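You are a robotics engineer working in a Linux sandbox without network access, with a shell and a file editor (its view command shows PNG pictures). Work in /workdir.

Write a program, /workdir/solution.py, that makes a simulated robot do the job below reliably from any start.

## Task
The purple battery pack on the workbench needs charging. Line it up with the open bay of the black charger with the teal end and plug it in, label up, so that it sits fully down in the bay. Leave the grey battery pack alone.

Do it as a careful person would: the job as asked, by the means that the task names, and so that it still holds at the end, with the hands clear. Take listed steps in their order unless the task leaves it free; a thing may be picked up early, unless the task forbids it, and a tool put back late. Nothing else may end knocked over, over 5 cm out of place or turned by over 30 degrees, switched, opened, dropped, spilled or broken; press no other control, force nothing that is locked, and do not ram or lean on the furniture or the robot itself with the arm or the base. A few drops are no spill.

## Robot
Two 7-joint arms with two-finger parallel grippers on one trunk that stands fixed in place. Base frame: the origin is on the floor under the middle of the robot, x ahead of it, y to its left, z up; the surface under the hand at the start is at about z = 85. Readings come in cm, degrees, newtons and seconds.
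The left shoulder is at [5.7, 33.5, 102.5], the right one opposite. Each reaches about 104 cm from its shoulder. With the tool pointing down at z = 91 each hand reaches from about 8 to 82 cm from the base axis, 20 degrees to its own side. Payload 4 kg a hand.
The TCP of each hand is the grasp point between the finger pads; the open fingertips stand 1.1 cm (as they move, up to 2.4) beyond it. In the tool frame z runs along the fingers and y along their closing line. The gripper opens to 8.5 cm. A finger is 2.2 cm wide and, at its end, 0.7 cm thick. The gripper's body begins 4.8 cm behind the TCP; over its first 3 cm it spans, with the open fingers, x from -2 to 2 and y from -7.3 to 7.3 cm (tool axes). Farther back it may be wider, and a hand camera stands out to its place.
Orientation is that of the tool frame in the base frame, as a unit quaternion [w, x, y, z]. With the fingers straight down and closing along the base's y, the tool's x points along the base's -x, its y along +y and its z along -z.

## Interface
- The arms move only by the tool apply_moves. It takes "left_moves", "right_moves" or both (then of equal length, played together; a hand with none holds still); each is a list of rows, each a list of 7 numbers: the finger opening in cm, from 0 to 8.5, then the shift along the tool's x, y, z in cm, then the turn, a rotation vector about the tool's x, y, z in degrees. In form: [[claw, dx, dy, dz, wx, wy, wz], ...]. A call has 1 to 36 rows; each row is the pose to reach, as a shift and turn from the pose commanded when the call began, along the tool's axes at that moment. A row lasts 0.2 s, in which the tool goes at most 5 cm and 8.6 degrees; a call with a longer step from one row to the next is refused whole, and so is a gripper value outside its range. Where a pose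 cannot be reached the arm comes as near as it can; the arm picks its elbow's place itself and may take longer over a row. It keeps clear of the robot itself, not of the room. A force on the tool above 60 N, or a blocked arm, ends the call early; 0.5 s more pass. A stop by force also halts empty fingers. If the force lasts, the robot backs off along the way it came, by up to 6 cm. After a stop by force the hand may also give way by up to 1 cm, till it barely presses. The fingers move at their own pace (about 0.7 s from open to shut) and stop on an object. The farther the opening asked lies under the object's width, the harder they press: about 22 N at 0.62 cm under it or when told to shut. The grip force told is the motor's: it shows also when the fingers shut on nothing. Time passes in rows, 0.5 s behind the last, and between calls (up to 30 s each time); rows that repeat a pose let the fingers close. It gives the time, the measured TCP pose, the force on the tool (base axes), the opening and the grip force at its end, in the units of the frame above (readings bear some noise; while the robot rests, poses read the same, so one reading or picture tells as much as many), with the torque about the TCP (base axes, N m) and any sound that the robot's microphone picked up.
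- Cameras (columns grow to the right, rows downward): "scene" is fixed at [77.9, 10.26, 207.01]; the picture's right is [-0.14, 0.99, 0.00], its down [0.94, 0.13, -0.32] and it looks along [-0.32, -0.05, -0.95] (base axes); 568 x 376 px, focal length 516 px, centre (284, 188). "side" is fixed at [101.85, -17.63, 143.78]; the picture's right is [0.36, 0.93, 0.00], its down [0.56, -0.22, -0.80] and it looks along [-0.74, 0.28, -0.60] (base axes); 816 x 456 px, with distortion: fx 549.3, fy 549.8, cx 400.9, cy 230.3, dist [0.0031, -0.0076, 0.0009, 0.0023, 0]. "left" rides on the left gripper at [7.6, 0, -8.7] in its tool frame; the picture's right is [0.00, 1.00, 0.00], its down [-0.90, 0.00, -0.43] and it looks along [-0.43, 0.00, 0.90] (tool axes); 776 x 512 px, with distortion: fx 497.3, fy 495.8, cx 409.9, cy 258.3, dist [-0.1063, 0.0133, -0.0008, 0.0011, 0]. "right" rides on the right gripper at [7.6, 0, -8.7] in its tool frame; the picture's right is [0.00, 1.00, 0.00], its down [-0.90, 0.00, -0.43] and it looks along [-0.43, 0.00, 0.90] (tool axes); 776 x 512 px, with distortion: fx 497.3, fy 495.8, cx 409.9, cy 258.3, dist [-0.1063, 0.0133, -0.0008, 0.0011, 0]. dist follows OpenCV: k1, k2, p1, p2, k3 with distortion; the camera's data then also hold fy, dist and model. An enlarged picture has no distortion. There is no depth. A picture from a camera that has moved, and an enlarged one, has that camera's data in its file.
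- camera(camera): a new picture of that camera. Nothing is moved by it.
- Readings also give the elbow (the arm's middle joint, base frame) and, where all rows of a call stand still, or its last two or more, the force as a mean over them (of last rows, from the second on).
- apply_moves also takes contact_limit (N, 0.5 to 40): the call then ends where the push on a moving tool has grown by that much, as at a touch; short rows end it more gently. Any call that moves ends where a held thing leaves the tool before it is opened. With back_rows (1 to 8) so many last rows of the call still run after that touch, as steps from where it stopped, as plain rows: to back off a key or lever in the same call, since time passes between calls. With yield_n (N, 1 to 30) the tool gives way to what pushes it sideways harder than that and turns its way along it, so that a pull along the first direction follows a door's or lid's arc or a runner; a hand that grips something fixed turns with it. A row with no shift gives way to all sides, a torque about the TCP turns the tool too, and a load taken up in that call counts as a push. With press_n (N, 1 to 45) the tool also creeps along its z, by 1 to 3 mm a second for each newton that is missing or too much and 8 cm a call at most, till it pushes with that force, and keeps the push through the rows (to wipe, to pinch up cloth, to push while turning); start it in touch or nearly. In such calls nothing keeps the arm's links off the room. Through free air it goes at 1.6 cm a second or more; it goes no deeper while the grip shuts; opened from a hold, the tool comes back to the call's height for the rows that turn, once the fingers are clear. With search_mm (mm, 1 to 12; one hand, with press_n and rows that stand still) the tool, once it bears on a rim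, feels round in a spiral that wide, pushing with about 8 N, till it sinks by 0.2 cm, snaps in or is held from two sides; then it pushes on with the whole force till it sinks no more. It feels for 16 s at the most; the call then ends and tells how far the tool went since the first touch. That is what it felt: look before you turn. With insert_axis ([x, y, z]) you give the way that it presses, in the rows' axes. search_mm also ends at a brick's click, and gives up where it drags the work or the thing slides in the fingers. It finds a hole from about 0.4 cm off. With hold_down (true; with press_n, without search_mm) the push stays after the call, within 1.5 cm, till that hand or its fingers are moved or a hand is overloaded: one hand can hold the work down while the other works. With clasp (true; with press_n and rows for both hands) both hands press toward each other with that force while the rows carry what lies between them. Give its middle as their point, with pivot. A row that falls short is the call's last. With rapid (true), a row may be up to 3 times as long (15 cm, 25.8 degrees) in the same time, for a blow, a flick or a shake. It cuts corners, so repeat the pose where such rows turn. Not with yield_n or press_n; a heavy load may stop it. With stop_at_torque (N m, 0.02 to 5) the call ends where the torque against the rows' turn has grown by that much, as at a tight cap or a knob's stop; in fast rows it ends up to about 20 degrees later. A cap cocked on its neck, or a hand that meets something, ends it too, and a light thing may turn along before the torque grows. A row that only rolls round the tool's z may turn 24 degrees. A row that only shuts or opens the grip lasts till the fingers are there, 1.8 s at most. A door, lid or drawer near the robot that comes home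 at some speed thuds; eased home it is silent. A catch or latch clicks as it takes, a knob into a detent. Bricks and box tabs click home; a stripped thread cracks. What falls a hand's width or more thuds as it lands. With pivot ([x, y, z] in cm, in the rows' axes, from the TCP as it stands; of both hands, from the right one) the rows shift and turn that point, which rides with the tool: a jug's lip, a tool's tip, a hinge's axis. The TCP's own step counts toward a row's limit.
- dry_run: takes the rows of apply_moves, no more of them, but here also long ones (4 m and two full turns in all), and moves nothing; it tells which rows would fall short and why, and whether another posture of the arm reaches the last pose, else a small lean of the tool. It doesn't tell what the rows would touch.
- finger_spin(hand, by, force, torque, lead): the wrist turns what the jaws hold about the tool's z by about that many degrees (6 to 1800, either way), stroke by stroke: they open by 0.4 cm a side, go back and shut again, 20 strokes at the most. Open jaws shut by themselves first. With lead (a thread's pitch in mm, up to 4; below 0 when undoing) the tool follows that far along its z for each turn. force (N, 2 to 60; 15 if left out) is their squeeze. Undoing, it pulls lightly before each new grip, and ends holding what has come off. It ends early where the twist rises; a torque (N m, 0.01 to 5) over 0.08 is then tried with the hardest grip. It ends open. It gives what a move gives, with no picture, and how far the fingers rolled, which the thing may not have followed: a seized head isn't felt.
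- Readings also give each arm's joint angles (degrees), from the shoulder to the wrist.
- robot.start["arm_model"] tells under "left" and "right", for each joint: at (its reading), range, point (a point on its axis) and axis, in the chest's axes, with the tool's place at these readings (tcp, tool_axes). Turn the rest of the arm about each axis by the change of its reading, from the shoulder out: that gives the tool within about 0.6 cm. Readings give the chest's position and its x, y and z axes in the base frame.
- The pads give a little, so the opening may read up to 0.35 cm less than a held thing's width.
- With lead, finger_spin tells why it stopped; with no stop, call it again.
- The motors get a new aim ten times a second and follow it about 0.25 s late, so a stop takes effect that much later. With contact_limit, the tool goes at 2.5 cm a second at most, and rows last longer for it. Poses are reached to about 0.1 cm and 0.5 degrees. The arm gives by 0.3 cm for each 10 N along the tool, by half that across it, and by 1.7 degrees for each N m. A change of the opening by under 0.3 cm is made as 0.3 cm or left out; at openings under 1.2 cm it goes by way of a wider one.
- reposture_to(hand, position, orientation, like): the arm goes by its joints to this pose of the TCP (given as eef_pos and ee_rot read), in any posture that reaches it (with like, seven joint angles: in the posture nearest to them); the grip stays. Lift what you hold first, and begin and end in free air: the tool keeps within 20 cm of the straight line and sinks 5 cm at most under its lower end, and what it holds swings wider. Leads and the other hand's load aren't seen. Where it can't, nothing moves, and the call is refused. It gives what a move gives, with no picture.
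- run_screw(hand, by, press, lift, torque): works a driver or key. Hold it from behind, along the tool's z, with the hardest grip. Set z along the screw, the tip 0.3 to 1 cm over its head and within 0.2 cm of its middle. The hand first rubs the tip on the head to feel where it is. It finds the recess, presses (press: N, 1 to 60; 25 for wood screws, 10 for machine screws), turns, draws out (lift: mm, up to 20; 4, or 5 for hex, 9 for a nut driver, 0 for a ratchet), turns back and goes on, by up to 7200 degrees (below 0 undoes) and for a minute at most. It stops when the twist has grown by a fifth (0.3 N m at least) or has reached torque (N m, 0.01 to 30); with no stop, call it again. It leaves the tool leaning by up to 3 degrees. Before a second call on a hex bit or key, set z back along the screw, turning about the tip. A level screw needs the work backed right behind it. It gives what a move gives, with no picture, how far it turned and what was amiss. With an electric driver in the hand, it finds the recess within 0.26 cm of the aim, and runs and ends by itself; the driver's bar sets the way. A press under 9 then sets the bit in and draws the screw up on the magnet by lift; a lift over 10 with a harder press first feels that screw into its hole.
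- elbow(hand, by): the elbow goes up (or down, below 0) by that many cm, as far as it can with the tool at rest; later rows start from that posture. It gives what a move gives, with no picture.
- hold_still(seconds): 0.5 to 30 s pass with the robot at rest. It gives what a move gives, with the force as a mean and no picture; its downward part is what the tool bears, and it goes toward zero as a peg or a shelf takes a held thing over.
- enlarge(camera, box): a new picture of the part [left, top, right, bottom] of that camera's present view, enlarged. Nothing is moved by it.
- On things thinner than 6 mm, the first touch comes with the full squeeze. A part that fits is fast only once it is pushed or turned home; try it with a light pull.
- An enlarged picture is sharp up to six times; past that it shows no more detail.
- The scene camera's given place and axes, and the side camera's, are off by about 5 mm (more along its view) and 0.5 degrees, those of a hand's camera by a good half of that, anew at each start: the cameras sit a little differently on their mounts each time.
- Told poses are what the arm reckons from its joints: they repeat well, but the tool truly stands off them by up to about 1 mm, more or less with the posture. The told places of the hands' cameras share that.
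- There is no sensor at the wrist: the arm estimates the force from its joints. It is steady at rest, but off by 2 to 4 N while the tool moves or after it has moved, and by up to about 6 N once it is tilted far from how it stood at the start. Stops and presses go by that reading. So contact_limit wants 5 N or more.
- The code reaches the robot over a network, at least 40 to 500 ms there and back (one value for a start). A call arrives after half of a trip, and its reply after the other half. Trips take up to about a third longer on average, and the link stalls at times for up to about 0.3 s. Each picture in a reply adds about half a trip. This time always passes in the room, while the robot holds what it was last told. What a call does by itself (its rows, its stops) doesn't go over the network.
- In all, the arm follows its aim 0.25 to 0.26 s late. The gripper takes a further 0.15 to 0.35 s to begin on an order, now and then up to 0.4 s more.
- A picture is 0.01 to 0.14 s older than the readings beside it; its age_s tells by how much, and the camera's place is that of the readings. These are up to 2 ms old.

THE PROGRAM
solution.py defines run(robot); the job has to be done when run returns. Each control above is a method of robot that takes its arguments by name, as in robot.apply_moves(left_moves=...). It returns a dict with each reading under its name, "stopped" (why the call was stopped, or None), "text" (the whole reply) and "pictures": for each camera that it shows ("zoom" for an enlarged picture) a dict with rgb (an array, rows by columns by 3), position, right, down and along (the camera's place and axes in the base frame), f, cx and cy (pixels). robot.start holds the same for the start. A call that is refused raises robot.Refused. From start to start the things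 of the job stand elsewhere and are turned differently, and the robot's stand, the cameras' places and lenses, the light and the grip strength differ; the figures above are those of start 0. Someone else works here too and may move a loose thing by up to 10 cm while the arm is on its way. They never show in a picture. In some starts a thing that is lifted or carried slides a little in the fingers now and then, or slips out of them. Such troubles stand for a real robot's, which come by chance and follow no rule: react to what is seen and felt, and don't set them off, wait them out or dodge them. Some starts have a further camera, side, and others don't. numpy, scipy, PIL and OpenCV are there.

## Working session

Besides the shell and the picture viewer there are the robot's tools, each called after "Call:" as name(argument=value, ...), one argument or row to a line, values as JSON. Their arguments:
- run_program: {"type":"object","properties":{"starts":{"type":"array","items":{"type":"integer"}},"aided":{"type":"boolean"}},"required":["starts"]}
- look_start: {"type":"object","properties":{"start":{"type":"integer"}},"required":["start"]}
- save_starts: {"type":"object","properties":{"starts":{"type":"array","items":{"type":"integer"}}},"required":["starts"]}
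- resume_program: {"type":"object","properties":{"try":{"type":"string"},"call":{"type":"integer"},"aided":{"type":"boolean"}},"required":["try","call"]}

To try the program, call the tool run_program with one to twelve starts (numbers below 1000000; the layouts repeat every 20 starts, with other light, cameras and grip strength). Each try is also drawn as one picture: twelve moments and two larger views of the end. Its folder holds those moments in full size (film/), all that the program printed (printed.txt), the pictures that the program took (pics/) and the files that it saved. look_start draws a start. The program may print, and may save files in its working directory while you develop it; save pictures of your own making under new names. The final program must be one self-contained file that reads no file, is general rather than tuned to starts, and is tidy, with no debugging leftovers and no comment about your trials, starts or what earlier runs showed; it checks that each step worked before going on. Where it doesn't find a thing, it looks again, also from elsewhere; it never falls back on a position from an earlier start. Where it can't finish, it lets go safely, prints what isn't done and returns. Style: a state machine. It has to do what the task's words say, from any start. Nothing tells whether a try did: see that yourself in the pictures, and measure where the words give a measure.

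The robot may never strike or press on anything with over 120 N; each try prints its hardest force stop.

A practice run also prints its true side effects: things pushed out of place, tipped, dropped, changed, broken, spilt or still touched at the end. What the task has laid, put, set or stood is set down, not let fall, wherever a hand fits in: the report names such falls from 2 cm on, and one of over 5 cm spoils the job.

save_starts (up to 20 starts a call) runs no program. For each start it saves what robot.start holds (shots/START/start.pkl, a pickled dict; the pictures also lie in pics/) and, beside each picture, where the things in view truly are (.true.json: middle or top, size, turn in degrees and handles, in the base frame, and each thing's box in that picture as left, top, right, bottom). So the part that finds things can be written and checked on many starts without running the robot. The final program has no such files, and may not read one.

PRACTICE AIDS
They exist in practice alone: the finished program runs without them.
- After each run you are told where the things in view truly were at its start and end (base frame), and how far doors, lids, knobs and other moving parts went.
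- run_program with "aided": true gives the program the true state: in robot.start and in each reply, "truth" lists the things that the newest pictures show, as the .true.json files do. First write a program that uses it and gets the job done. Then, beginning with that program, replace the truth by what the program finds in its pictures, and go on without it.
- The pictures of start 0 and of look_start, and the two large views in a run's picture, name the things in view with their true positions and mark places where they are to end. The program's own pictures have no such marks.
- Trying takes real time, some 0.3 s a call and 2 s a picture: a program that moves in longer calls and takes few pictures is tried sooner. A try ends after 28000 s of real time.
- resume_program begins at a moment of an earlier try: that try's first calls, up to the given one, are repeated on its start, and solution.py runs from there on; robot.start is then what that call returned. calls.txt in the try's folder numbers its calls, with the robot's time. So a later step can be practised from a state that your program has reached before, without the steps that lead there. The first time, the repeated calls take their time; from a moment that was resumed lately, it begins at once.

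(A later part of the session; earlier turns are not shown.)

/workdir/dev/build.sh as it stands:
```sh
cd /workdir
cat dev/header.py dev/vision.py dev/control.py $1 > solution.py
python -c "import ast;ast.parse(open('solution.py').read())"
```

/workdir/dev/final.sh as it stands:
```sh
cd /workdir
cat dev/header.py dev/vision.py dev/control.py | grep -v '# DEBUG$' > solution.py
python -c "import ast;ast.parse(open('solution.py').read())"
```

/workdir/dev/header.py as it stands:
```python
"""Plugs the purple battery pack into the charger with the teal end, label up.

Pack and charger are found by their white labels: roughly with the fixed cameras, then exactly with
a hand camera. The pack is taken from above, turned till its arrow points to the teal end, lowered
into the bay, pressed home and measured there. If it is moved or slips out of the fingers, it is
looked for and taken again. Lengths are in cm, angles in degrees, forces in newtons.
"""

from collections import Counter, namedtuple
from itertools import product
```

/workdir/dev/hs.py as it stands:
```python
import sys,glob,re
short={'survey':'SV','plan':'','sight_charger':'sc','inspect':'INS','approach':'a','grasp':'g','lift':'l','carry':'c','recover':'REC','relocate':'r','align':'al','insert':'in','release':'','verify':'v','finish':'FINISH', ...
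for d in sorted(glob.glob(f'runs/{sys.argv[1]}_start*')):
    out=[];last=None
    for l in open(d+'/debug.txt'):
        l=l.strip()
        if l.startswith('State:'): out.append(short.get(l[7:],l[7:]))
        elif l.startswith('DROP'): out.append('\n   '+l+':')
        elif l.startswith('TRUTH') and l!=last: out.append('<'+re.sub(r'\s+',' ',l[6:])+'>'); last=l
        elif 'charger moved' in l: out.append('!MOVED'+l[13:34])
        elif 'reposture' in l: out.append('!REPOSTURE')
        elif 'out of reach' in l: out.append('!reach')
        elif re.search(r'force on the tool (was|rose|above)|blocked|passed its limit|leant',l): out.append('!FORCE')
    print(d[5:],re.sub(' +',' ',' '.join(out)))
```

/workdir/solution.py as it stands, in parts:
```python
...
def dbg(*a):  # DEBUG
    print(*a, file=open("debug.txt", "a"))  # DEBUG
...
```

```bash
cd /workdir && python dev/hs.py 026 | sed -E 's/(!reach )+/!reach /g' | cut -c1-900; grep -h -i "blocked\|leant\|leaned" runs/026_start*/debug.txt | cut -c1-400 | head
```

```text
026_start0 SV sc <[15.6 -2.2 87.7] yaw 4.0 tilt 0> a r INS <[23.6 1.2 87.7] yaw 2.0 tilt 0> sc <[23.5 1.2 87.7] yaw 2.0 tilt 0> a g l c 
 DROP left [9.3 6.6 5.4] 9.3 10.9 -172: SV <[ 9.3 10.9 87.7] yaw -82.0 tilt 0> a g l c !reach 
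 DROP right [9.3 6.6 5.4] 17.5 -5.0 -133: SV <[17.3 -5.2 87.7] yaw -42.0 tilt 0> a g l c 
 DROP left [9.3 6.6 5.4] 7.4 12.7 -141: SV <[ 6.9 12.7 88.9] yaw -51.0 tilt 17> a a g l c 
 DROP left [9.3 6.6 5.4] 5.9 12.0 -27: SV <[ 6.1 11.8 87.7] yaw 63.0 tilt 0> a g l c 
 DROP right [9.3 6.6 5.4] 17.7 -3.4 -114: SV <[17.9 -3.5 87.7] yaw -24.0 tilt 0> a g l c al in v FINISH
026_start14 SV sc <[23. -1.1 87.7] yaw 150.0 tilt 0> a <[15.7 -1.3 87.7] yaw 148.0 tilt 0> a g l c 
 DROP left [9.3 6.6 5.4] 8.0 11.0 15: SV <[ 8. 10.9 87.7] yaw 105.0 tilt 0> sc <[ 8.2 11. 87.7] yaw 105.0 tilt 0> a g l c !reach 
 DROP right [9.3 6.6 5.4] 16.9 -3.1 10: !reach SV <[14.4 -1.4 90.3] yaw 114.0 tilt 48> a <[16.2 -0.8 87.7] yaw 130.0 tilt 0> a g l c 
 DROP left [9.3 6.6 5.4] 4.3 12.2 -46: SV <[ 4.1 12.2 87.7] yaw 44.0 tilt 0> a g l c 
 DROP left [9.3 6.6 5.4] 0.2 12.2 85: SV <[ 0.4 12.4 87.7] yaw 175.0 tilt 0> a g l c !reach 
 DROP right [9.3 6.6 5.4] 19.7 -3.5 119: !reach SV <[14.7 -0.6 88.3] yaw 0.0 tilt 90> INS a g l c TIP INS <[21.3 0. 87.7] yaw -180.0 tilt 0> a g l c al in v FINISH
026_start3 SV sc <[19.8 -0.6 87.7] yaw 37.0 tilt 0> a g l c 
 DROP left [9.3 6.6 5.4] 8.3 12.5 -56: SV <[ 8.3 12.3 88.9] yaw 35.0 tilt 17> a a g l c 
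 DROP right [9.3 6.6 5.4] 16.7 -3.1 -151: SV <[16.7 -3.1 87.7] yaw -61.0 tilt 0> a g l REC r <[16.8 -3.1 87.7] yaw -62.0 tilt 0> a g l REC r <[17. -3.7 87.7] yaw -62.0 tilt 0> a g l c 
 DROP left [9.3 6.6 5.4] 8.8 11.9 -146: REC r INS <[ 9. -1.7 93.2] yaw -62.0 tilt 0> a g l c 
 DROP left [9.3 6.6 5.4] 0.4 11.5 -95: SV <[ 0.3 11.4 87.7] yaw -5.0 tilt 0> a g l c 
 DROP right [9.3 6.6 5.4] 17.8 -3.5 39: SV <[17.8 -3.7 87.7] yaw 129.0 tilt 0> a g l REC r a g l c al in v FINISH
026_start8 SV sc <[19.5 0. 87.7] yaw 94.0 tilt 0> a g l c 
 DROP left [9.3 6.6 5.4] 1.8 12.4 -108: SV <[ 1.7 12.4 87.7] yaw -18.0 tilt 0> a g l c 
 DROP right [9.3 6.6 5.4] 19.9 -4.6 -75: SV <[20. -4.8 87.7] yaw 15.0 tilt 0> a g l REC r <[19.1 -5. 87.7] yaw 27.0 tilt 0> a g l c 
 DROP left [9.3 6.6 5.4] 0.9 11.0 10: SV <[ 1.2 11.1 87.7] yaw 100.0 tilt 0> a g l c 
 DROP left [9.3 6.6 5.4] 7.3 12.8 122: SV <[ 7.5 12.5 89. ] yaw -151.0 tilt 14> INS a <[12.9 11.2 87.7] yaw -140.0 tilt 0> a g l c 
 DROP right [9.3 6.6 5.4] 17.0 -3.5 -107: SV <[17. -3.3 87.7] yaw -17.0 tilt 0> a g l c al in v FINISH
```

```bash
cd /workdir && sh dev/final.sh && grep -c "DEBUG\|dbg(" solution.py; md5sum solution.py; cp solution.py dev/final_a.py
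```

```text
0
377f40b2e08af26ca558c224dea91ef9  solution.py
```

Call:
run_program(
  starts=[1016],
)

```text
start 1016: the program ran to its end; ended at 75 s after 39 calls; force stops 0; side effects: none; picture: runs/027_start1016/film.png
truly, at the start (base frame, cm): purple battery pack middle [50.8, 8.3, 87.7], turned 94.0 degrees; charger bay top [48.0, -3.0, 88.0], turned 90.0 degrees; battery charger plug middle [35.2, 6.0, 97.0], turned 90.0 degrees; disc sander plug middle [35.2, 32.0, 97.0], turned 90.0 degrees; oil jug middle [51.0, -23.0, 90.5], turned -180.0 degrees; battery charger cord middle [38.2, 3.2, 87.4]; disc sander cord middle [40.1, 29.8, 87.2]; battery charger middle [50.0, -3.0, 87.7], turned 90.0 degrees; disc sander middle [63.5, 26.6, 97.6], turned 90.0 degrees; new deal batten middle [40.0, -32.0, 86.7], turned 90.0 degrees; sanding disc middle [66.0, 26.0, 99.5], turned to -0.0 degrees (shut 0.0, open 360.0); beeswax block middle [58.0, -15.0, 86.1], turned 90.0 degrees; hand brush middle [65.5, -30.0, 88.9], turned 90.0 degrees; oil pot middle [54.0, -38.0, 87.5], turned 90.0 degrees
truly, at the end (base frame, cm): purple battery pack middle [48.1, -3.0, 90.8], turned 90.0 degrees; charger bay top [48.1, -3.0, 88.0], turned 90.0 degrees; disc sander plug middle [35.2, 32.0, 97.0], turned 90.0 degrees; disc sander cord middle [40.1, 29.8, 87.2]; new deal batten middle [40.0, -32.0, 86.7], turned 90.0 degrees; oil jug middle [51.0, -23.0, 90.5], turned -180.0 degrees; disc sander middle [63.5, 26.6, 97.6], turned 90.0 degrees; battery charger plug middle [35.2, 6.0, 97.0], turned 90.0 degrees; sanding disc middle [66.0, 26.0, 99.5], turned to -0.0 degrees (shut 0.0, open 360.0); oil pot middle [54.0, -38.0, 87.5], turned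 90.0 degrees; hand brush middle [65.5, -30.0, 88.9], turned 90.0 degrees
truly, parts that move: sanding disc turns from 0 (shut) to 360 (open) degrees: -0 at the start, -0 to -0 on the way, -0 at the end
The purple pack sits fully down in the charger, label up, its arrow to the teal end.
```

Call:
run_program(
  starts=[1000,1001,1002,1003,1004,1005,1006,1007,1008,1009,1010,1011],
)

```text
start 1000: the program ran to its end; ended at 127 s after 73 calls; force stops 0; side effects: none; picture: runs/028_start1000/film.png
truly, at the start (base frame, cm): purple battery pack middle [63.6, -0.2, 87.7], turned 4.0 degrees; charger bay top [48.0, 2.0, 88.0], turned 90.0 degrees; battery charger plug middle [35.2, 11.0, 97.0], turned 90.0 degrees; oil jug middle [51.0, -18.0, 90.5], turned -180.0 degrees; new deal batten middle [40.0, -27.0, 86.7], turned 90.0 degrees; disc sander plug middle [35.2, 37.0, 97.0], turned 90.0 degrees; oil pot middle [54.0, -33.0, 87.5], turned 90.0 degrees; hand brush middle [65.5, -24.9, 88.9], turned 90.0 degrees; beeswax block middle [58.0, -10.0, 86.1], turned 90.0 degrees; battery charger cord middle [38.2, 8.3, 87.4]; battery charger middle [50.0, 2.0, 87.7], turned 90.0 degrees; disc sander cord middle [40.0, 34.8, 87.2]; disc sander middle [63.5, 31.7, 97.6], turned 90.0 degrees; sanding disc middle [65.9, 31.0, 99.5], turned to -0.0 degrees (shut 0.0, open 360.0); scouring sponge middle [73.0, -10.0, 86.6]; paint brush middle [74.0, -26.0, 85.8], turned 90.0 degrees
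truly, at the end (base frame, cm): purple battery pack middle [48.1, 2.0, 90.8], turned 90.0 degrees; charger bay top [48.1, 2.0, 88.0], turned 90.0 degrees; disc sander plug middle [35.2, 37.0, 97.0], turned 90.0 degrees; battery charger plug middle [35.2, 11.0, 97.0], turned 90.0 degrees; disc sander cord middle [40.0, 34.8, 87.2]; new deal batten middle [40.0, -27.0, 86.7], turned 90.0 degrees; disc sander middle [63.5, 31.7, 97.6], turned 90.0 degrees; sanding disc middle [65.9, 31.0, 99.5], turned to -0.0 degrees (shut 0.0, open 360.0); oil jug middle [51.0, -18.0, 90.5], turned -180.0 degrees; oil pot middle [54.0, -33.0, 87.5], turned 90.0 degrees; battery charger cord middle [38.2, 8.3, 87.4]; rough pine board middle [50.0, -55.0, 85.9], turned 90.0 degrees; hand brush middle [65.5, -24.9, 88.9], turned 90.0 degrees
truly, parts that move: sanding disc turns from 0 (shut) to 360 (open) degrees: -0 at the start, -0 to -0 on the way, -0 at the end; moisture meter key slides from 0 (shut) to 2 (open) mm: -0 at the start, -0 to -0 on the way, -0 at the end
The pack slipped out of the fingers.
The purple pack sits fully down in the charger, label up, its arrow to the teal end.

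start 1001: the program ran to its end; ended at 71 s after 39 calls; force stops 0; side effects: none; picture: runs/028_start1001/film.png
truly, at the start (base frame, cm): purple battery pack middle [67.0, -0.7, 87.7], turned -1.0 degrees; charger bay top [48.1, -3.0, 88.0], turned 90.0 degrees; battery charger plug middle [35.2, 6.0, 97.0], turned 90.0 degrees; oil jug middle [51.0, -23.0, 90.5], turned -180.0 degrees; disc sander plug middle [35.2, 32.0, 97.0], turned 90.0 degrees; new deal batten middle [40.0, -32.0, 86.7], turned 90.0 degrees; battery charger cord middle [38.2, 3.3, 87.4]; beeswax block middle [58.0, -15.0, 86.1], turned 90.0 degrees; oil pot middle [54.0, -38.0, 87.5], turned 90.0 degrees; disc sander cord middle [40.0, 29.8, 87.2]; battery charger middle [50.0, -3.0, 87.7], turned 90.0 degrees; hand brush middle [65.5, -29.9, 88.9], turned 90.0 degrees; disc sander middle [63.5, 26.7, 97.6], turned 90.0 degrees; sanding disc middle [65.9, 26.0, 99.5], turned to -0.0 degrees (shut 0.0, open 360.0); scouring sponge middle [73.0, -15.0, 86.6]; paint brush middle [74.0, -31.0, 85.8], turned 90.0 degrees
truly, at the end (base frame, cm): purple battery pack middle [48.1, -3.0, 90.8], turned 90.0 degrees; charger bay top [48.1, -3.0, 88.0], turned 90.0 degrees; disc sander plug middle [35.2, 32.0, 97.0], turned 90.0 degrees; disc sander cord middle [40.0, 29.8, 87.2]; new deal batten middle [40.0, -32.0, 86.7], turned 90.0 degrees; oil jug middle [51.0, -23.0, 90.5], turned -180.0 degrees; disc sander middle [63.5, 26.7, 97.6], turned 90.0 degrees; battery charger plug middle [35.2, 6.0, 97.0], turned 90.0 degrees; sanding disc middle [65.9, 26.0, 99.5], turned to -0.0 degrees (shut 0.0, open 360.0); oil pot middle [54.0, -38.0, 87.5], turned 90.0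 degrees; hand brush middle [65.5, -29.9, 88.9], turned 90.0 degrees
truly, parts that move: sanding disc turns from 0 (shut) to 360 (open) degrees: -0 at the start, -0 to -0 on the way, -0 at the end; moisture meter key slides from 0 (shut) to 2 (open) mm: -0 at the start, -0 to -0 on the way, -0 at the end
The purple pack sits fully down in the charger, label up, its arrow to the teal end.

start 1002: the program ran to its end; ended at 64 s after 41 calls; force stops 0; side effects: none; picture: runs/028_start1002/film.png
truly, at the start (base frame, cm): purple battery pack middle [65.5, -0.5, 87.7], turned 98.0 degrees; charger bay top [48.1, -3.0, 88.0], turned 90.0 degrees; battery charger plug middle [35.2, 6.0, 97.0], turned 90.0 degrees; disc sander plug middle [35.2, 32.0, 97.0], turned 90.0 degrees; disc sander middle [63.5, 26.7, 97.6], turned 90.0 degrees; battery charger cord middle [38.2, 3.3, 87.4]; disc sander cord middle [40.0, 29.8, 87.2]; sanding disc middle [65.9, 26.0, 99.5], turned to -0.0 degrees (shut 0.0, open 360.0); oil jug middle [51.0, -23.0, 90.5], turned -180.0 degrees; battery charger middle [50.0, -3.0, 87.7], turned 90.0 degrees; new deal batten middle [40.0, -32.0, 86.7], turned 90.0 degrees; beeswax block middle [58.0, -15.0, 86.1], turned 90.0 degrees; oil pot middle [54.0, -38.0, 87.5], turned 90.0 degrees; hand brush middle [65.5, -29.9, 88.9], turned 90.0 degrees; stirring stick middle [76.0, 6.5, 85.2], turned 90.0 degrees; scouring sponge middle [73.0, -15.0, 86.6]
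truly, at the end (base frame, cm): purple battery pack middle [48.2, -3.0, 90.8], turned 90.0 degrees; charger bay top [48.1, -3.0, 88.0], turned 90.0 degrees; disc sander plug middle [35.2, 32.0, 97.0], turned 90.0 degrees; disc sander cord middle [40.0, 29.8, 87.2]; new deal batten middle [40.0, -32.0, 86.7], turned 90.0 degrees; oil jug middle [51.0, -23.0, 90.5], turned -180.0 degrees; disc sander middle [63.5, 26.7, 97.6], turned 90.0 degrees; battery charger plug middle [35.2, 6.0, 97.0], turned 90.0 degrees; sanding disc middle [65.9, 26.0, 99.5], turned to -0.0 degrees (shut 0.0, open 360.0); oil pot middle [54.0, -38.0, 87.5], turned 90.0 degrees; hand brush middle [65.5, -29.9, 88.9], turned 90.0 degrees
truly, parts that move: sanding disc turns from 0 (shut) to 360 (open) degrees: -0 at the start, -0 to -0 on the way, -0 at the end; moisture meter key slides from 0 (shut) to 2 (open) mm: -0 at the start, -0 to -0 on the way, -0 at the end
The purple pack sits fully down in the charger, label up, its arrow to the teal end.

start 1003: the program ran to its end; ended at 76 s after 41 calls; force stops 0; side effects: none; picture: runs/028_start1003/film.png
truly, at the start (base frame, cm): purple battery pack middle [63.0, 1.4, 87.7], turned 37.0 degrees; charger bay top [43.0, 2.0, 88.0], turned 90.0 degrees; battery charger plug middle [30.2, 11.0, 97.0], turned 90.0 degrees; oil jug middle [46.0, -18.0, 90.5], turned -180.0 degrees; battery charger cord middle [33.2, 8.2, 87.4]; disc sander plug middle [30.2, 37.0, 97.0], turned 90.0 degrees; battery charger middle [45.0, 2.0, 87.7], turned 90.0 degrees; new deal batten middle [35.0, -27.0, 86.7], turned 90.0 degrees; disc sander middle [58.5, 31.6, 97.6], turned 90.0 degrees; sanding disc middle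 [61.0, 31.0, 99.5], turned to -0.0 degrees (shut 0.0, open 360.0); beeswax block middle [53.0, -10.0, 86.1], turned 90.0 degrees; disc sander cord middle [35.1, 34.8, 87.2]; hand brush middle [60.5, -25.0, 88.9], turned 90.0 degrees; oil pot middle [49.0, -33.0, 87.5], turned 90.0 degrees; scouring sponge middle [68.0, -10.0, 86.6]
truly, at the end (base frame, cm): purple battery pack middle [43.1, 2.0, 90.8], turned 90.0 degrees; charger bay top [43.1, 2.0, 88.0], turned 90.0 degrees; disc sander plug middle [30.2, 37.0, 97.0], turned 90.0 degrees; disc sander middle [58.5, 31.6, 97.6], turned 90.0 degrees; sanding disc middle [61.0, 31.0, 99.5], turned to -0.0 degrees (shut 0.0, open 360.0); battery charger plug middle [30.2, 11.0, 97.0], turned 90.0 degrees; disc sander cord middle [35.1, 34.8, 87.2]; new deal batten middle [35.0, -27.0, 86.7], turned 90.0 degrees; oil jug middle [46.0, -18.0, 90.5], turned -180.0 degrees; oil pot middle [49.0, -33.0, 87.5], turned 90.0 degrees; hand brush middle [60.5, -25.0, 88.9], turned 90.0 degrees; rough pine board middle [45.0, -55.0, 85.9], turned 90.0 degrees; battery charger cord middle [33.2, 8.2, 87.4]
truly, parts that move: sanding disc turns from 0 (shut) to 360 (open) degrees: -0 at the start, -0 to -0 on the way, -0 at the end; moisture meter key slides from 0 (shut) to 2 (open) mm: -0 at the start, -0 to -0 on the way, -0 at the end
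The purple pack sits fully down in the charger, label up, its arrow to the teal end.

start 1004: the program ran to its end; ended at 94 s after 46 calls; force stops 0; side effects: none; picture: runs/028_start1004/film.png
truly, at the start (base frame, cm): purple battery pack middle [67.9, -6.3, 87.7], turned 34.0 degrees; charger bay top [48.1, -8.0, 88.0], turned 90.0 degrees; battery charger plug middle [35.2, 1.0, 97.0], turned 90.0 degrees; disc sander plug middle [35.2, 27.0, 97.0], turned 90.0 degrees; disc sander middle [63.5, 21.7, 97.6], turned 90.0 degrees; sanding disc middle [66.0, 21.0, 99.5], turned to -0.0 degrees (shut 0.0, open 360.0); battery charger cord middle [38.2, -1.7, 87.4]; disc sander cord middle [40.0, 24.8, 87.2]; oil jug middle [51.0, -28.0, 90.5], turned -180.0 degrees; battery charger middle [50.0, -8.0, 87.7], turned 90.0 degrees; new deal batten middle [40.0, -37.0, 86.7], turned 90.0 degrees; beeswax block middle [58.0, -20.0, 86.1], turned 90.0 degrees; oil pot middle [54.0, -43.0, 87.5], turned 90.0 degrees; hand brush middle [65.5, -34.9, 88.9], turned 90.0 degrees; stirring stick middle [76.0, 1.5, 85.2], turned 90.0 degrees
truly, at the end (base frame, cm): purple battery pack middle [48.2, -7.9, 90.8], turned 90.0 degrees; charger bay top [48.1, -8.0, 88.0], turned 90.0 degrees; disc sander plug middle [35.2, 27.0, 97.0], turned 90.0 degrees; new deal batten middle [40.0, -37.0, 86.7], turned 90.0 degrees; oil jug middle [51.0, -28.0, 90.5], turned -180.0 degrees; disc sander cord middle [40.0, 24.8, 87.2]; disc sander middle [63.5, 21.7, 97.6], turned 90.0 degrees; sanding disc middle [66.0, 21.0, 99.5], turned to -0.0 degrees (shut 0.0, open 360.0); oil pot middle [54.0, -43.0, 87.5], turned 90.0 degrees; battery charger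 plug middle [35.2, 1.0, 97.0], turned 90.0 degrees; hand brush middle [65.5, -34.9, 88.9], turned 90.0 degrees; beeswax block middle [58.0, -20.0, 86.1], turned 90.0 degrees; battery charger middle [50.0, -8.0, 87.7], turned 90.0 degrees
truly, parts that move: sanding disc turns from 0 (shut) to 360 (open) degrees: -0 at the start, -0 to -0 on the way, -0 at the end; moisture meter key slides from 0 (shut) to 2 (open) mm: -0 at the start, -0 to -0 on the way, -0 at the end
The purple pack sits fully down in the charger, label up, its arrow to the teal end.

start 1005: the program ran to its end; ended at 76 s after 43 calls; force stops 0; side effects: none; picture: runs/028_start1005/film.png
truly, at the start (base frame, cm): purple battery pack middle [66.5, -0.5, 87.7], turned -30.0 degrees; charger bay top [48.1, -3.0, 88.0], turned 90.0 degrees; battery charger plug middle [35.2, 6.0, 97.0], turned 90.0 degrees; disc sander plug middle [35.2, 32.0, 97.0], turned 90.0 degrees; oil jug middle [51.0, -23.0, 90.5], turned -180.0 degrees; new deal batten middle [40.0, -32.0, 86.7], turned 90.0 degrees; battery charger cord middle [38.2, 3.3, 87.4]; disc sander cord middle [40.0, 29.8, 87.2]; oil pot middle [54.0, -38.0, 87.5], turned 90.0 degrees; beeswax block middle [58.0, -15.0, 86.1], turned 90.0 degrees; hand brush middle [65.5, -29.9, 88.9], turned 90.0 degrees; disc sander middle [63.5, 26.7, 97.6], turned 90.0 degrees; battery charger middle [50.0, -3.0, 87.7], turned 90.0 degrees; sanding disc middle [65.9, 26.0, 99.5], turned to -0.0 degrees (shut 0.0, open 360.0)
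truly, at the end (base frame, cm): purple battery pack middle [48.1, -3.0, 90.8], turned 90.0 degrees; charger bay top [48.1, -3.0, 88.0], turned 90.0 degrees; disc sander plug middle [35.2, 32.0, 97.0], turned 90.0 degrees; disc sander cord middle [40.0, 29.8, 87.2]; new deal batten middle [40.0, -32.0, 86.7], turned 90.0 degrees; oil jug middle [51.0, -23.0, 90.5], turned -180.0 degrees; disc sander middle [63.5, 26.7, 97.6], turned 90.0 degrees; battery charger plug middle [35.2, 6.0, 97.0], turned 90.0 degrees; sanding disc middle [65.9, 26.0, 99.5], turned to -0.0 degrees (shut 0.0, open 360.0); oil pot middle [54.0, -38.0, 87.5], turned 90.0 degrees; hand brush middle [65.5, -29.9, 88.9], turned 90.0 degrees
truly, parts that move: sanding disc turns from 0 (shut) to 360 (open) degrees: -0 at the start, -0 to -0 on the way, -0 at the end; moisture meter key slides from 0 (shut) to 2 (open) mm: -0 at the start, -0 to -0 on the way, -0 at the end
The purple pack sits fully down in the charger, label up, its arrow to the teal end.

start 1006: the program ran to its end; ended at 107 s after 55 calls; force stops 0; side effects: none; picture: runs/028_start1006/film.png
truly, at the start (base frame, cm): purple battery pack middle [61.5, 8.0, 87.7], turned -89.0 degrees; charger bay top [48.0, -3.0, 88.0], turned 90.0 degrees; disc sander plug middle [35.2, 32.0, 97.0], turned 90.0 degrees; oil jug middle [51.0, -23.0, 90.5], turned -180.0 degrees; battery charger plug middle [35.2, 6.0, 97.0], turned 90.0 degrees; new deal batten middle [40.0, -32.0, 86.7], turned 90.0 degrees; disc sander cord middle [40.1, 29.8, 87.2]; disc sander middle [63.5, 26.6, 97.6], turned 90.0 degrees; battery charger middle [50.0, -3.0, 87.7], turned 90.0 degrees; beeswax block middle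 [58.0, -15.0, 86.1], turned 90.0 degrees; sanding disc middle [66.0, 26.0, 99.5], turned to -0.0 degrees (shut 0.0, open 360.0); hand brush middle [65.5, -30.0, 88.9], turned 90.0 degrees; battery charger cord middle [38.2, 3.2, 87.4]; oil pot middle [54.0, -38.0, 87.5], turned 90.0 degrees; scouring sponge middle [73.0, -15.0, 86.6]; paint brush middle [74.0, -31.0, 85.8], turned 90.0 degrees
truly, at the end (base frame, cm): purple battery pack middle [48.2, -3.0, 90.8], turned 90.0 degrees; charger bay top [48.1, -3.0, 88.0], turned 90.0 degrees; disc sander plug middle [35.2, 32.0, 97.0], turned 90.0 degrees; disc sander cord middle [40.1, 29.8, 87.2]; new deal batten middle [40.0, -32.0, 86.7], turned 90.0 degrees; oil jug middle [51.0, -23.0, 90.5], turned -180.0 degrees; disc sander middle [63.5, 26.6, 97.6], turned 90.0 degrees; battery charger plug middle [35.2, 6.0, 97.0], turned 90.0 degrees; sanding disc middle [66.0, 26.0, 99.5], turned to -0.0 degrees (shut 0.0, open 360.0); oil pot middle [54.0, -38.0, 87.5], turned 90.0 degrees; hand brush middle [65.5, -30.0, 88.9], turned 90.0 degrees; beeswax block middle [58.0, -15.0, 86.1], turned 90.0 degrees
truly, parts that move: sanding disc turns from 0 (shut) to 360 (open) degrees: -0 at the start, -0 to -0 on the way, -0 at the end
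The purple pack sits fully down in the charger, label up, its arrow to the teal end.

start 1007: the program ran to its end; ended at 149 s after 88 calls; force stops 0; side effects: none; picture: runs/028_start1007/film.png
truly, at the start (base frame, cm): purple battery pack middle [62.7, -0.4, 87.7], turned -63.0 degrees; charger bay top [43.0, 2.0, 88.0], turned 90.0 degrees; oil jug middle [46.0, -18.0, 90.5], turned -180.0 degrees; battery charger plug middle [30.2, 11.0, 97.0], turned 90.0 degrees; disc sander plug middle [30.2, 37.0, 97.0], turned 90.0 degrees; sanding disc middle [60.9, 31.0, 99.5], turned to -0.0 degrees (shut 0.0, open 360.0); disc sander middle [58.5, 31.7, 97.6], turned 90.0 degrees; new deal batten middle [35.0, -27.0, 86.7], turned 90.0 degrees; hand brush middle [60.5, -24.9, 88.9], turned 90.0 degrees; beeswax block middle [53.0, -10.0, 86.1], turned 90.0 degrees; oil pot middle [49.0, -33.0, 87.5], turned 90.0 degrees; disc sander cord middle [35.0, 34.8, 87.2]; battery charger cord middle [33.2, 8.3, 87.4]; battery charger middle [45.0, 2.0, 87.7], turned 90.0 degrees; scouring sponge middle [68.0, -10.0, 86.6]; paint brush middle [69.0, -26.0, 85.8], turned 90.0 degrees
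truly, at the end (base frame, cm): purple battery pack middle [43.1, 2.0, 90.8], turned 90.0 degrees; charger bay top [43.1, 2.0, 88.0], turned 90.0 degrees; disc sander plug middle [30.2, 37.0, 97.0], turned 90.0 degrees; disc sander middle [58.5, 31.7, 97.6], turned 90.0 degrees; sanding disc middle [60.9, 31.0, 99.5], turned to -0.0 degrees (shut 0.0, open 360.0); battery charger plug middle [30.2, 11.0, 97.0], turned 90.0 degrees; disc sander cord middle [35.0, 34.8, 87.2]; new deal batten middle [35.0, -27.0, 86.7], turned 90.0 degrees; oil jug middle [46.0, -18.0, 90.5], turned -180.0 degrees; oil pot middle [49.0, -33.0, 87.5], turned 90.0 degrees; hand brush middle [60.5, -24.9, 88.9], turned 90.0 degrees; rough pine board middle [45.0, -55.0, 85.9], turned 90.0 degrees; battery charger cord middle [33.2, 8.3, 87.4]
truly, parts that move: sanding disc turns from 0 (shut) to 360 (open) degrees: -0 at the start, -0 to -0 on the way, -0 at the end; moisture meter key slides from 0 (shut) to 2 (open) mm: -0 at the start, -0 to -0 on the way, -0 at the end
The purple pack sits fully down in the charger, label up, its arrow to the teal end.

start 1008: the program ran to its end; ended at 95 s after 48 calls; force stops 0; side effects: none; picture: runs/028_start1008/film.png
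truly, at the start (base frame, cm): purple battery pack middle [62.6, -2.9, 87.7], turned 94.0 degrees; charger bay top [43.0, -3.0, 88.0], turned 90.0 degrees; battery charger plug middle [30.2, 6.0, 97.0], turned 90.0 degrees; sanding disc middle [61.0, 26.0, 99.5], turned to -0.0 degrees (shut 0.0, open 360.0); disc sander middle [58.5, 26.6, 97.6], turned 90.0 degrees; disc sander plug middle [30.2, 32.0, 97.0], turned 90.0 degrees; battery charger cord middle [33.2, 3.2, 87.4]; oil jug middle [46.0, -23.0, 90.5], turned -180.0 degrees; battery charger middle [45.0, -3.0, 87.7], turned 90.0 degrees; disc sander cord middle [35.1, 29.8, 87.2]; new deal batten middle [35.0, -32.0, 86.7], turned 90.0 degrees; beeswax block middle [53.0, -15.0, 86.1], turned 90.0 degrees; hand brush middle [60.5, -30.0, 88.9], turned 90.0 degrees; stirring stick middle [71.0, 6.5, 85.2], turned 90.0 degrees; oil pot middle [49.0, -38.0, 87.5], turned 90.0 degrees; grey battery pack middle [78.0, 0.0, 87.7], turned 90.0 degrees
truly, at the end (base frame, cm): purple battery pack middle [43.1, -3.0, 90.8], turned 90.0 degrees; charger bay top [43.1, -3.0, 88.0], turned 90.0 degrees; disc sander plug middle [30.2, 32.0, 97.0], turned 90.0 degrees; disc sander middle [58.5, 26.6, 97.6], turned 90.0 degrees; sanding disc middle [61.0, 26.0, 99.5], turned to -0.0 degrees (shut 0.0, open 360.0); disc sander cord middle [35.1, 29.8, 87.2]; oil jug middle [46.0, -23.0, 90.5], turned -180.0 degrees; new deal batten middle [35.0, -32.0, 86.7], turned 90.0 degrees; oil pot middle [49.0, -38.0, 87.5], turned 90.0 degrees; battery charger plug middle [30.2, 6.0, 97.0], turned 90.0 degrees; hand brush middle [60.5, -30.0, 88.9], turned 90.0 degrees; beeswax block middle [53.0, -15.0, 86.1], turned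 90.0 degrees; rough pine board middle [45.0, -60.0, 85.9], turned 90.0 degrees
truly, parts that move: sanding disc turns from 0 (shut) to 360 (open) degrees: -0 at the start, -0 to -0 on the way, -0 at the end; moisture meter key slides from 0 (shut) to 2 (open) mm: -0 at the start, -0 to -0 on the way, -0 at the end
The purple pack sits fully down in the charger, label up, its arrow to the teal end.

start 1009: the program ran to its end; ended at 80 s after 42 calls; force stops 0; side effects: none; picture: runs/028_start1009/film.png
truly, at the start (base frame, cm): purple battery pack middle [65.0, -2.9, 87.7], turned -92.0 degrees; charger bay top [48.1, -3.0, 88.0], turned 90.0 degrees; battery charger plug middle [35.2, 6.0, 97.0], turned 90.0 degrees; disc sander plug middle [35.2, 32.0, 97.0], turned 90.0 degrees; disc sander middle [63.5, 26.7, 97.6], turned 90.0 degrees; disc sander cord middle [40.0, 29.8, 87.2]; sanding disc middle [65.9, 26.0, 99.5], turned to -0.0 degrees (shut 0.0, open 360.0); battery charger cord middle [38.2, 3.3, 87.4]; battery charger middle [50.0, -3.0, 87.7], turned 90.0 degrees; oil jug middle [51.0, -23.0, 90.5], turned -180.0 degrees; new deal batten middle [40.0, -32.0, 86.7], turned 90.0 degrees; beeswax block middle [58.0, -15.0, 86.1], turned 90.0 degrees; oil pot middle [54.0, -38.0, 87.5], turned 90.0 degrees; hand brush middle [65.5, -29.9, 88.9], turned 90.0 degrees; stirring stick middle [76.0, 6.5, 85.2], turned 90.0 degrees
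truly, at the end (base frame, cm): purple battery pack middle [48.1, -3.0, 90.8], turned 90.0 degrees; charger bay top [48.1, -3.0, 88.0], turned 90.0 degrees; disc sander plug middle [35.2, 32.0, 97.0], turned 90.0 degrees; disc sander cord middle [40.0, 29.8, 87.2]; new deal batten middle [40.0, -32.0, 86.7], turned 90.0 degrees; oil jug middle [51.0, -23.0, 90.5], turned -180.0 degrees; disc sander middle [63.5, 26.7, 97.6], turned 90.0 degrees; battery charger plug middle [35.2, 6.0, 97.0], turned 90.0 degrees; sanding disc middle [65.9, 26.0, 99.5], turned to -0.0 degrees (shut 0.0, open 360.0); oil pot middle [54.0, -38.0, 87.5], turned 90.0 degrees; hand brush middle [65.5, -29.9, 88.9], turned 90.0 degrees
truly, parts that move: sanding disc turns from 0 (shut) to 360 (open) degrees: -0 at the start, -0 to -0 on the way, -0 at the end; moisture meter key slides from 0 (shut) to 2 (open) mm: -0 at the start, -0 to -0 on the way, -0 at the end
The purple pack sits fully down in the charger, label up, its arrow to the teal end.

start 1010: the program ran to its end; ended at 75 s after 48 calls; force stops 0; side effects: none; picture: runs/028_start1010/film.png
truly, at the start (base frame, cm): purple battery pack middle [60.9, -3.9, 87.7], turned 37.0 degrees; charger bay top [43.0, -3.0, 88.0], turned 90.0 degrees; battery charger plug middle [30.2, 6.0, 97.0], turned 90.0 degrees; disc sander plug middle [30.2, 32.0, 97.0], turned 90.0 degrees; battery charger cord middle [33.2, 3.2, 87.4]; oil jug middle [46.0, -23.0, 90.5], turned -180.0 degrees; disc sander middle [58.5, 26.6, 97.6], turned 90.0 degrees; sanding disc middle [61.0, 26.0, 99.5], turned to -0.0 degrees (shut 0.0, open 360.0); disc sander cord middle [35.1, 29.8, 87.2]; battery charger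 middle [45.0, -3.0, 87.7], turned 90.0 degrees; new deal batten middle [35.0, -32.0, 86.7], turned 90.0 degrees; beeswax block middle [53.0, -15.0, 86.1], turned 90.0 degrees; hand brush middle [60.5, -30.0, 88.9], turned 90.0 degrees; oil pot middle [49.0, -38.0, 87.5], turned 90.0 degrees
truly, at the end (base frame, cm): purple battery pack middle [43.1, -3.1, 90.8], turned 90.0 degrees; charger bay top [43.1, -3.0, 88.0], turned 90.0 degrees; disc sander plug middle [30.2, 32.0, 97.0], turned 90.0 degrees; disc sander middle [58.5, 26.6, 97.6], turned 90.0 degrees; sanding disc middle [61.0, 26.0, 99.5], turned to -0.0 degrees (shut 0.0, open 360.0); disc sander cord middle [35.1, 29.8, 87.2]; oil jug middle [46.0, -23.0, 90.5], turned -180.0 degrees; new deal batten middle [35.0, -32.0, 86.7], turned 90.0 degrees; oil pot middle [49.0, -38.0, 87.5], turned 90.0 degrees; battery charger plug middle [30.2, 6.0, 97.0], turned 90.0 degrees; hand brush middle [60.5, -30.0, 88.9], turned 90.0 degrees; beeswax block middle [53.0, -15.0, 86.1], turned 90.0 degrees; rough pine board middle [45.0, -60.0, 85.9], turned 90.0 degrees
truly, parts that move: sanding disc turns from 0 (shut) to 360 (open) degrees: -0 at the start, -0 to -0 on the way, -0 at the end; moisture meter key slides from 0 (shut) to 2 (open) mm: -0 at the start, -0 to -0 on the way, -0 at the end
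The purple pack sits fully down in the charger, label up, its arrow to the teal end.

start 1011: the program ran to its end; ended at 106 s after 55 calls; force stops 0; side effects: none; picture: runs/028_start1011/film.png
truly, at the start (base frame, cm): purple battery pack middle [66.3, -1.5, 87.7], turned -166.0 degrees; charger bay top [48.1, -3.0, 88.0], turned 90.0 degrees; battery charger plug middle [35.2, 6.0, 97.0], turned 90.0 degrees; oil jug middle [51.0, -23.0, 90.5], turned -180.0 degrees; disc sander plug middle [35.2, 32.0, 97.0], turned 90.0 degrees; new deal batten middle [40.0, -32.0, 86.7], turned 90.0 degrees; battery charger cord middle [38.2, 3.3, 87.4]; beeswax block middle [58.0, -15.0, 86.1], turned 90.0 degrees; battery charger middle [50.0, -3.0, 87.7], turned 90.0 degrees; disc sander cord middle [40.0, 29.8, 87.2]; hand brush middle [65.5, -29.9, 88.9], turned 90.0 degrees; oil pot middle [54.0, -38.0, 87.5], turned 90.0 degrees; disc sander middle [63.5, 26.7, 97.6], turned 90.0 degrees; sanding disc middle [65.9, 26.0, 99.5], turned to -0.0 degrees (shut 0.0, open 360.0); scouring sponge middle [73.0, -15.0, 86.6]
truly, at the end (base frame, cm): purple battery pack middle [48.1, -3.1, 90.8], turned 90.0 degrees; charger bay top [48.1, -3.0, 88.0], turned 90.0 degrees; disc sander plug middle [35.2, 32.0, 97.0], turned 90.0 degrees; disc sander cord middle [40.0, 29.8, 87.2]; new deal batten middle [40.0, -32.0, 86.7], turned 90.0 degrees; oil jug middle [51.0, -23.0, 90.5], turned -180.0 degrees; battery charger plug middle [35.2, 6.0, 97.0], turned 90.0 degrees; disc sander middle [63.5, 26.7, 97.6], turned 90.0 degrees; sanding disc middle [65.9, 26.0, 99.5], turned to -0.0 degrees (shut 0.0, open 360.0); oil pot middle [54.0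, -38.0, 87.5], turned 90.0 degrees; hand brush middle [65.5, -29.9, 88.9], turned 90.0 degrees
truly, parts that move: sanding disc turns from 0 (shut) to 360 (open) degrees: -0 at the start, -0 to -0 on the way, -0 at the end
The purple pack sits fully down in the charger, label up, its arrow to the teal end.
```

View /workdir/runs/028_start1007/film.png

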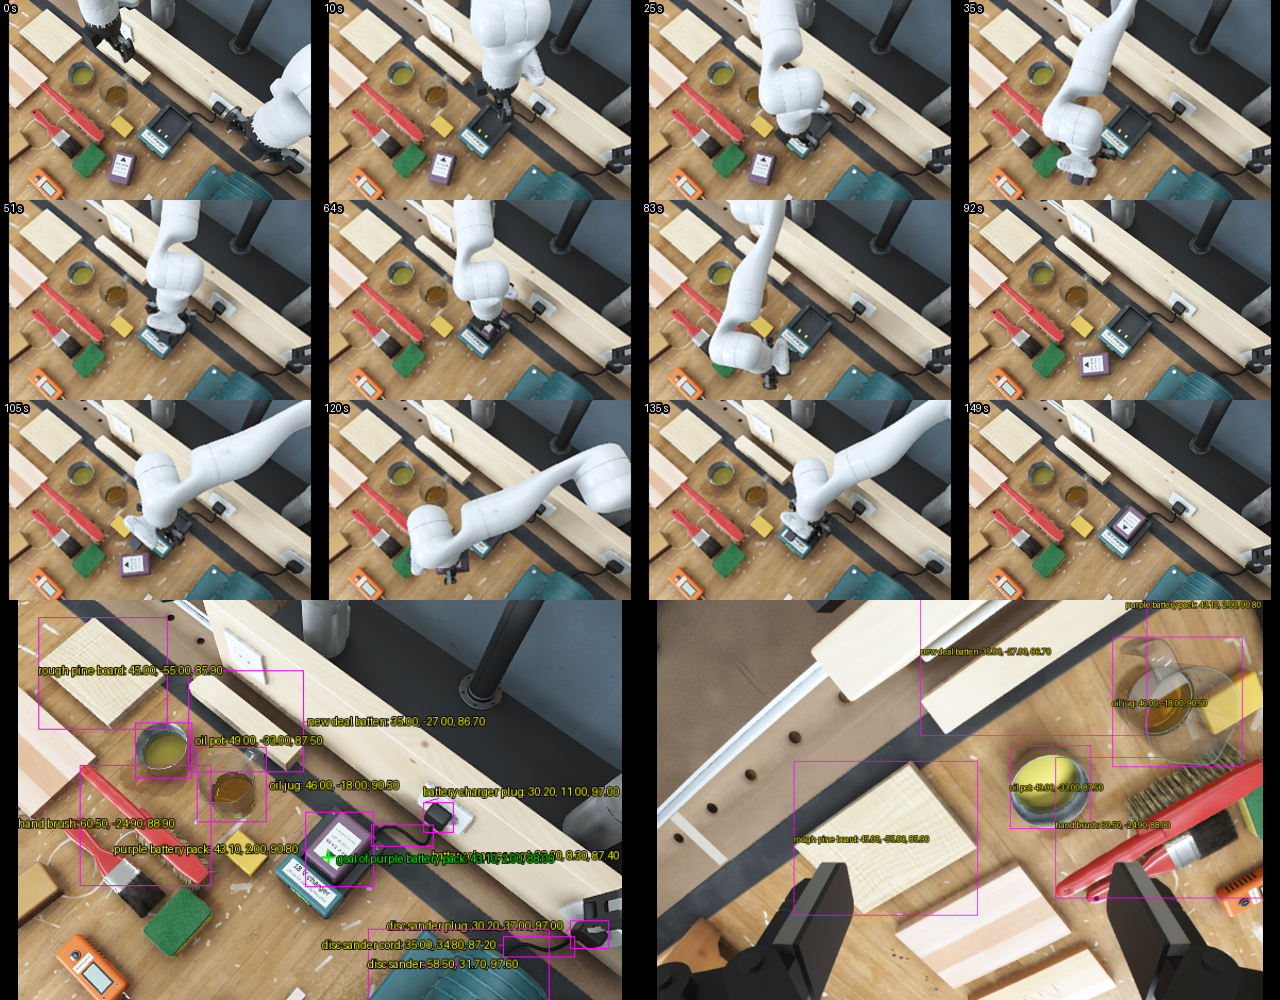

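```bash
cd /workdir && cut -c1-150 runs/028_start1007/calls.txt | head -100; ls runs/028_start1007/pics | grep png | tr '\n' ' '
```

```text
1 2.5 s apply_moves
2 4.5 s apply_moves
3 4.6 s camera
4 8.5 s apply_moves
5 10.0 s elbow
6 13.3 s apply_moves
7 16.5 s apply_moves
8 16.6 s camera
9 20.7 s apply_moves
10 24.5 s apply_moves
11 24.6 s camera
12 26.5 s elbow
13 29.9 s apply_moves
14 33.3 s apply_moves
15 35.1 s apply_moves
16 38.3 s apply_moves
17 38.4 s camera
18 39.8 s apply_moves
19 39.9 s camera
20 43.1 s apply_moves
21 43.2 s camera
22 45.2 s apply_moves
23 45.3 s camera
24 47.5 s apply_moves
25 47.7 s camera
26 50.6 s apply_moves
27 50.8 s camera
28 54.4 s apply_moves
29 54.5 s camera
30 58.0 s apply_moves
31 58.2 s camera
32 58.5 s camera
33 60.6 s apply_moves
34 60.8 s camera
35 62.5 s apply_moves
36 62.6 s camera
37 64.4 s apply_moves
38 64.5 s camera
39 66.5 s apply_moves
40 66.6 s camera
41 68.3 s apply_moves
42 68.4 s camera
43 70.4 s apply_moves
44 71.4 s apply_moves
45 72.4 s apply_moves
46 74.8 s apply_moves
47 76.8 s apply_moves
48 81.6 s apply_moves
49 83.5 s apply_moves
50 85.1 s apply_moves
51 87.9 s apply_moves
52 91.7 s apply_moves
53 91.9 s camera
54 95.3 s apply_moves
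55 97.3 s apply_moves
56 97.5 s camera
57 101.4 s apply_moves
58 105.2 s apply_moves
59 105.4 s camera
60 108.0 s apply_moves
61 109.7 s apply_moves
62 112.5 s apply_moves
63 112.6 s camera
64 115.7 s apply_moves
65 115.8 s camera
66 118.0 s apply_moves
67 118.2 s camera
68 120.3 s apply_moves
69 120.4 s camera
70 123.0 s apply_moves
71 123.1 s camera
72 125.7 s apply_moves
73 125.8 s camera
74 126.0 s camera
75 127.9 s apply_moves
76 128.0 s camera
77 130.8 s apply_moves
78 130.9 s camera
79 133.2 s apply_moves
80 135.5 s apply_moves
81 137.1 s apply_moves
82 138.6 s apply_moves
83 138.7 s camera
84 140.4 s apply_moves
85 140.6 s camera
86 142.6 s apply_moves
87 145.9 s apply_moves
88 149.1 s apply_moves
000_left.png 000_right.png 000_scene.png 000_side.png 003_scene.png 010_right.png 014_right.png 022_right.png 024_right.png 027_right.png 029_right.png 031_right.png 034_right.png 036_right.png 039_right.png 040_right.png 042_right.png 044_right.png 047_right.png 049_right.png 051_right.png 066_scene.png 070_left.png 074_left.png 079_left.png 081_left.png 083_left.png 086_left.png 088_left.png 090_left.png 091_left.png 094_left.png 096_left.png 102_left.png 104_left.png 
```

```bash
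cd /workdir && sh dev/build.sh && cat dev/mont.py | head -20 && python - <<'EOF'
from PIL import Image
ims=[Image.open(f'/workdir/runs/028_start1007/pics/{n:03d}_right.png').resize((517,341)) for n in (36,39,42,44,49,51)]
W=Image.new('RGB',(517*3,341*2))
for i,m in enumerate(ims): W.paste(m,(517*(i%3),341*(i//3)))
W.save('/workdir/dev/m1007.png')
EOF
```

```text
import sys
from PIL import Image, ImageDraw
out=sys.argv[1]; cols=int(sys.argv[2]); w=int(sys.argv[3]); fs=sys.argv[4:]
h=w*512//776
W=Image.new('RGB',(w*cols,h*((len(fs)+cols-1)//cols)))
for j,f in enumerate(fs):
    im=Image.open(f).convert('RGB'); im.thumbnail((w,h)) if im.width>w else None
    ImageDraw.Draw(im).text((3,3),'/'.join(f.split('/')[-3:]),fill=(255,255,0))
    W.paste(im,((j%cols)*w,(j//cols)*h))
W.save(out)
```

Call:
run_program(
  starts=[1007],
  aided=true,
)

```text
start 1007: the program ran to its end; ended at 150 s after 92 calls; force stops 0; side effects: none; picture: runs/029_start1007/film.png
truly, at the start (base frame, cm): purple battery pack middle [62.7, -0.4, 87.7], turned -63.0 degrees; charger bay top [43.0, 2.0, 88.0], turned 90.0 degrees; oil jug middle [46.0, -18.0, 90.5], turned -180.0 degrees; battery charger plug middle [30.2, 11.0, 97.0], turned 90.0 degrees; disc sander plug middle [30.2, 37.0, 97.0], turned 90.0 degrees; sanding disc middle [60.9, 31.0, 99.5], turned to -0.0 degrees (shut 0.0, open 360.0); disc sander middle [58.5, 31.7, 97.6], turned 90.0 degrees; new deal batten middle [35.0, -27.0, 86.7], turned 90.0 degrees; hand brush middle [60.5, -24.9, 88.9], turned 90.0 degrees; beeswax block middle [53.0, -10.0, 86.1], turned 90.0 degrees; oil pot middle [49.0, -33.0, 87.5], turned 90.0 degrees; disc sander cord middle [35.0, 34.8, 87.2]; battery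 charger cord middle [33.2, 8.3, 87.4]; battery charger middle [45.0, 2.0, 87.7], turned 90.0 degrees; scouring sponge middle [68.0, -10.0, 86.6]; paint brush middle [69.0, -26.0, 85.8], turned 90.0 degrees
truly, at the end (base frame, cm): purple battery pack middle [43.2, 2.1, 90.8], turned 90.0 degrees; charger bay top [43.1, 2.0, 88.0], turned 90.0 degrees; disc sander plug middle [30.2, 37.0, 97.0], turned 90.0 degrees; disc sander middle [58.5, 31.7, 97.6], turned 90.0 degrees; sanding disc middle [60.9, 31.0, 99.5], turned to -0.0 degrees (shut 0.0, open 360.0); battery charger plug middle [30.2, 11.0, 97.0], turned 90.0 degrees; disc sander cord middle [35.0, 34.8, 87.2]; new deal batten middle [35.0, -27.0, 86.7], turned 90.0 degrees; oil jug middle [46.0, -18.0, 90.5], turned -180.0 degrees; oil pot middle [49.0, -33.0, 87.5], turned 90.0 degrees; hand brush middle [60.5, -24.9, 88.9], turned 90.0 degrees; rough pine board middle [45.0, -55.0, 85.9], turned 90.0 degrees; battery charger cord middle [33.2, 8.3, 87.4]
truly, parts that move: sanding disc turns from 0 (shut) to 360 (open) degrees: -0 at the start, -0 to -0 on the way, -0 at the end; moisture meter key slides from 0 (shut) to 2 (open) mm: -0 at the start, -0 to -0 on the way, -0 at the end
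The purple pack sits fully down in the charger, label up, its arrow to the teal end.
```

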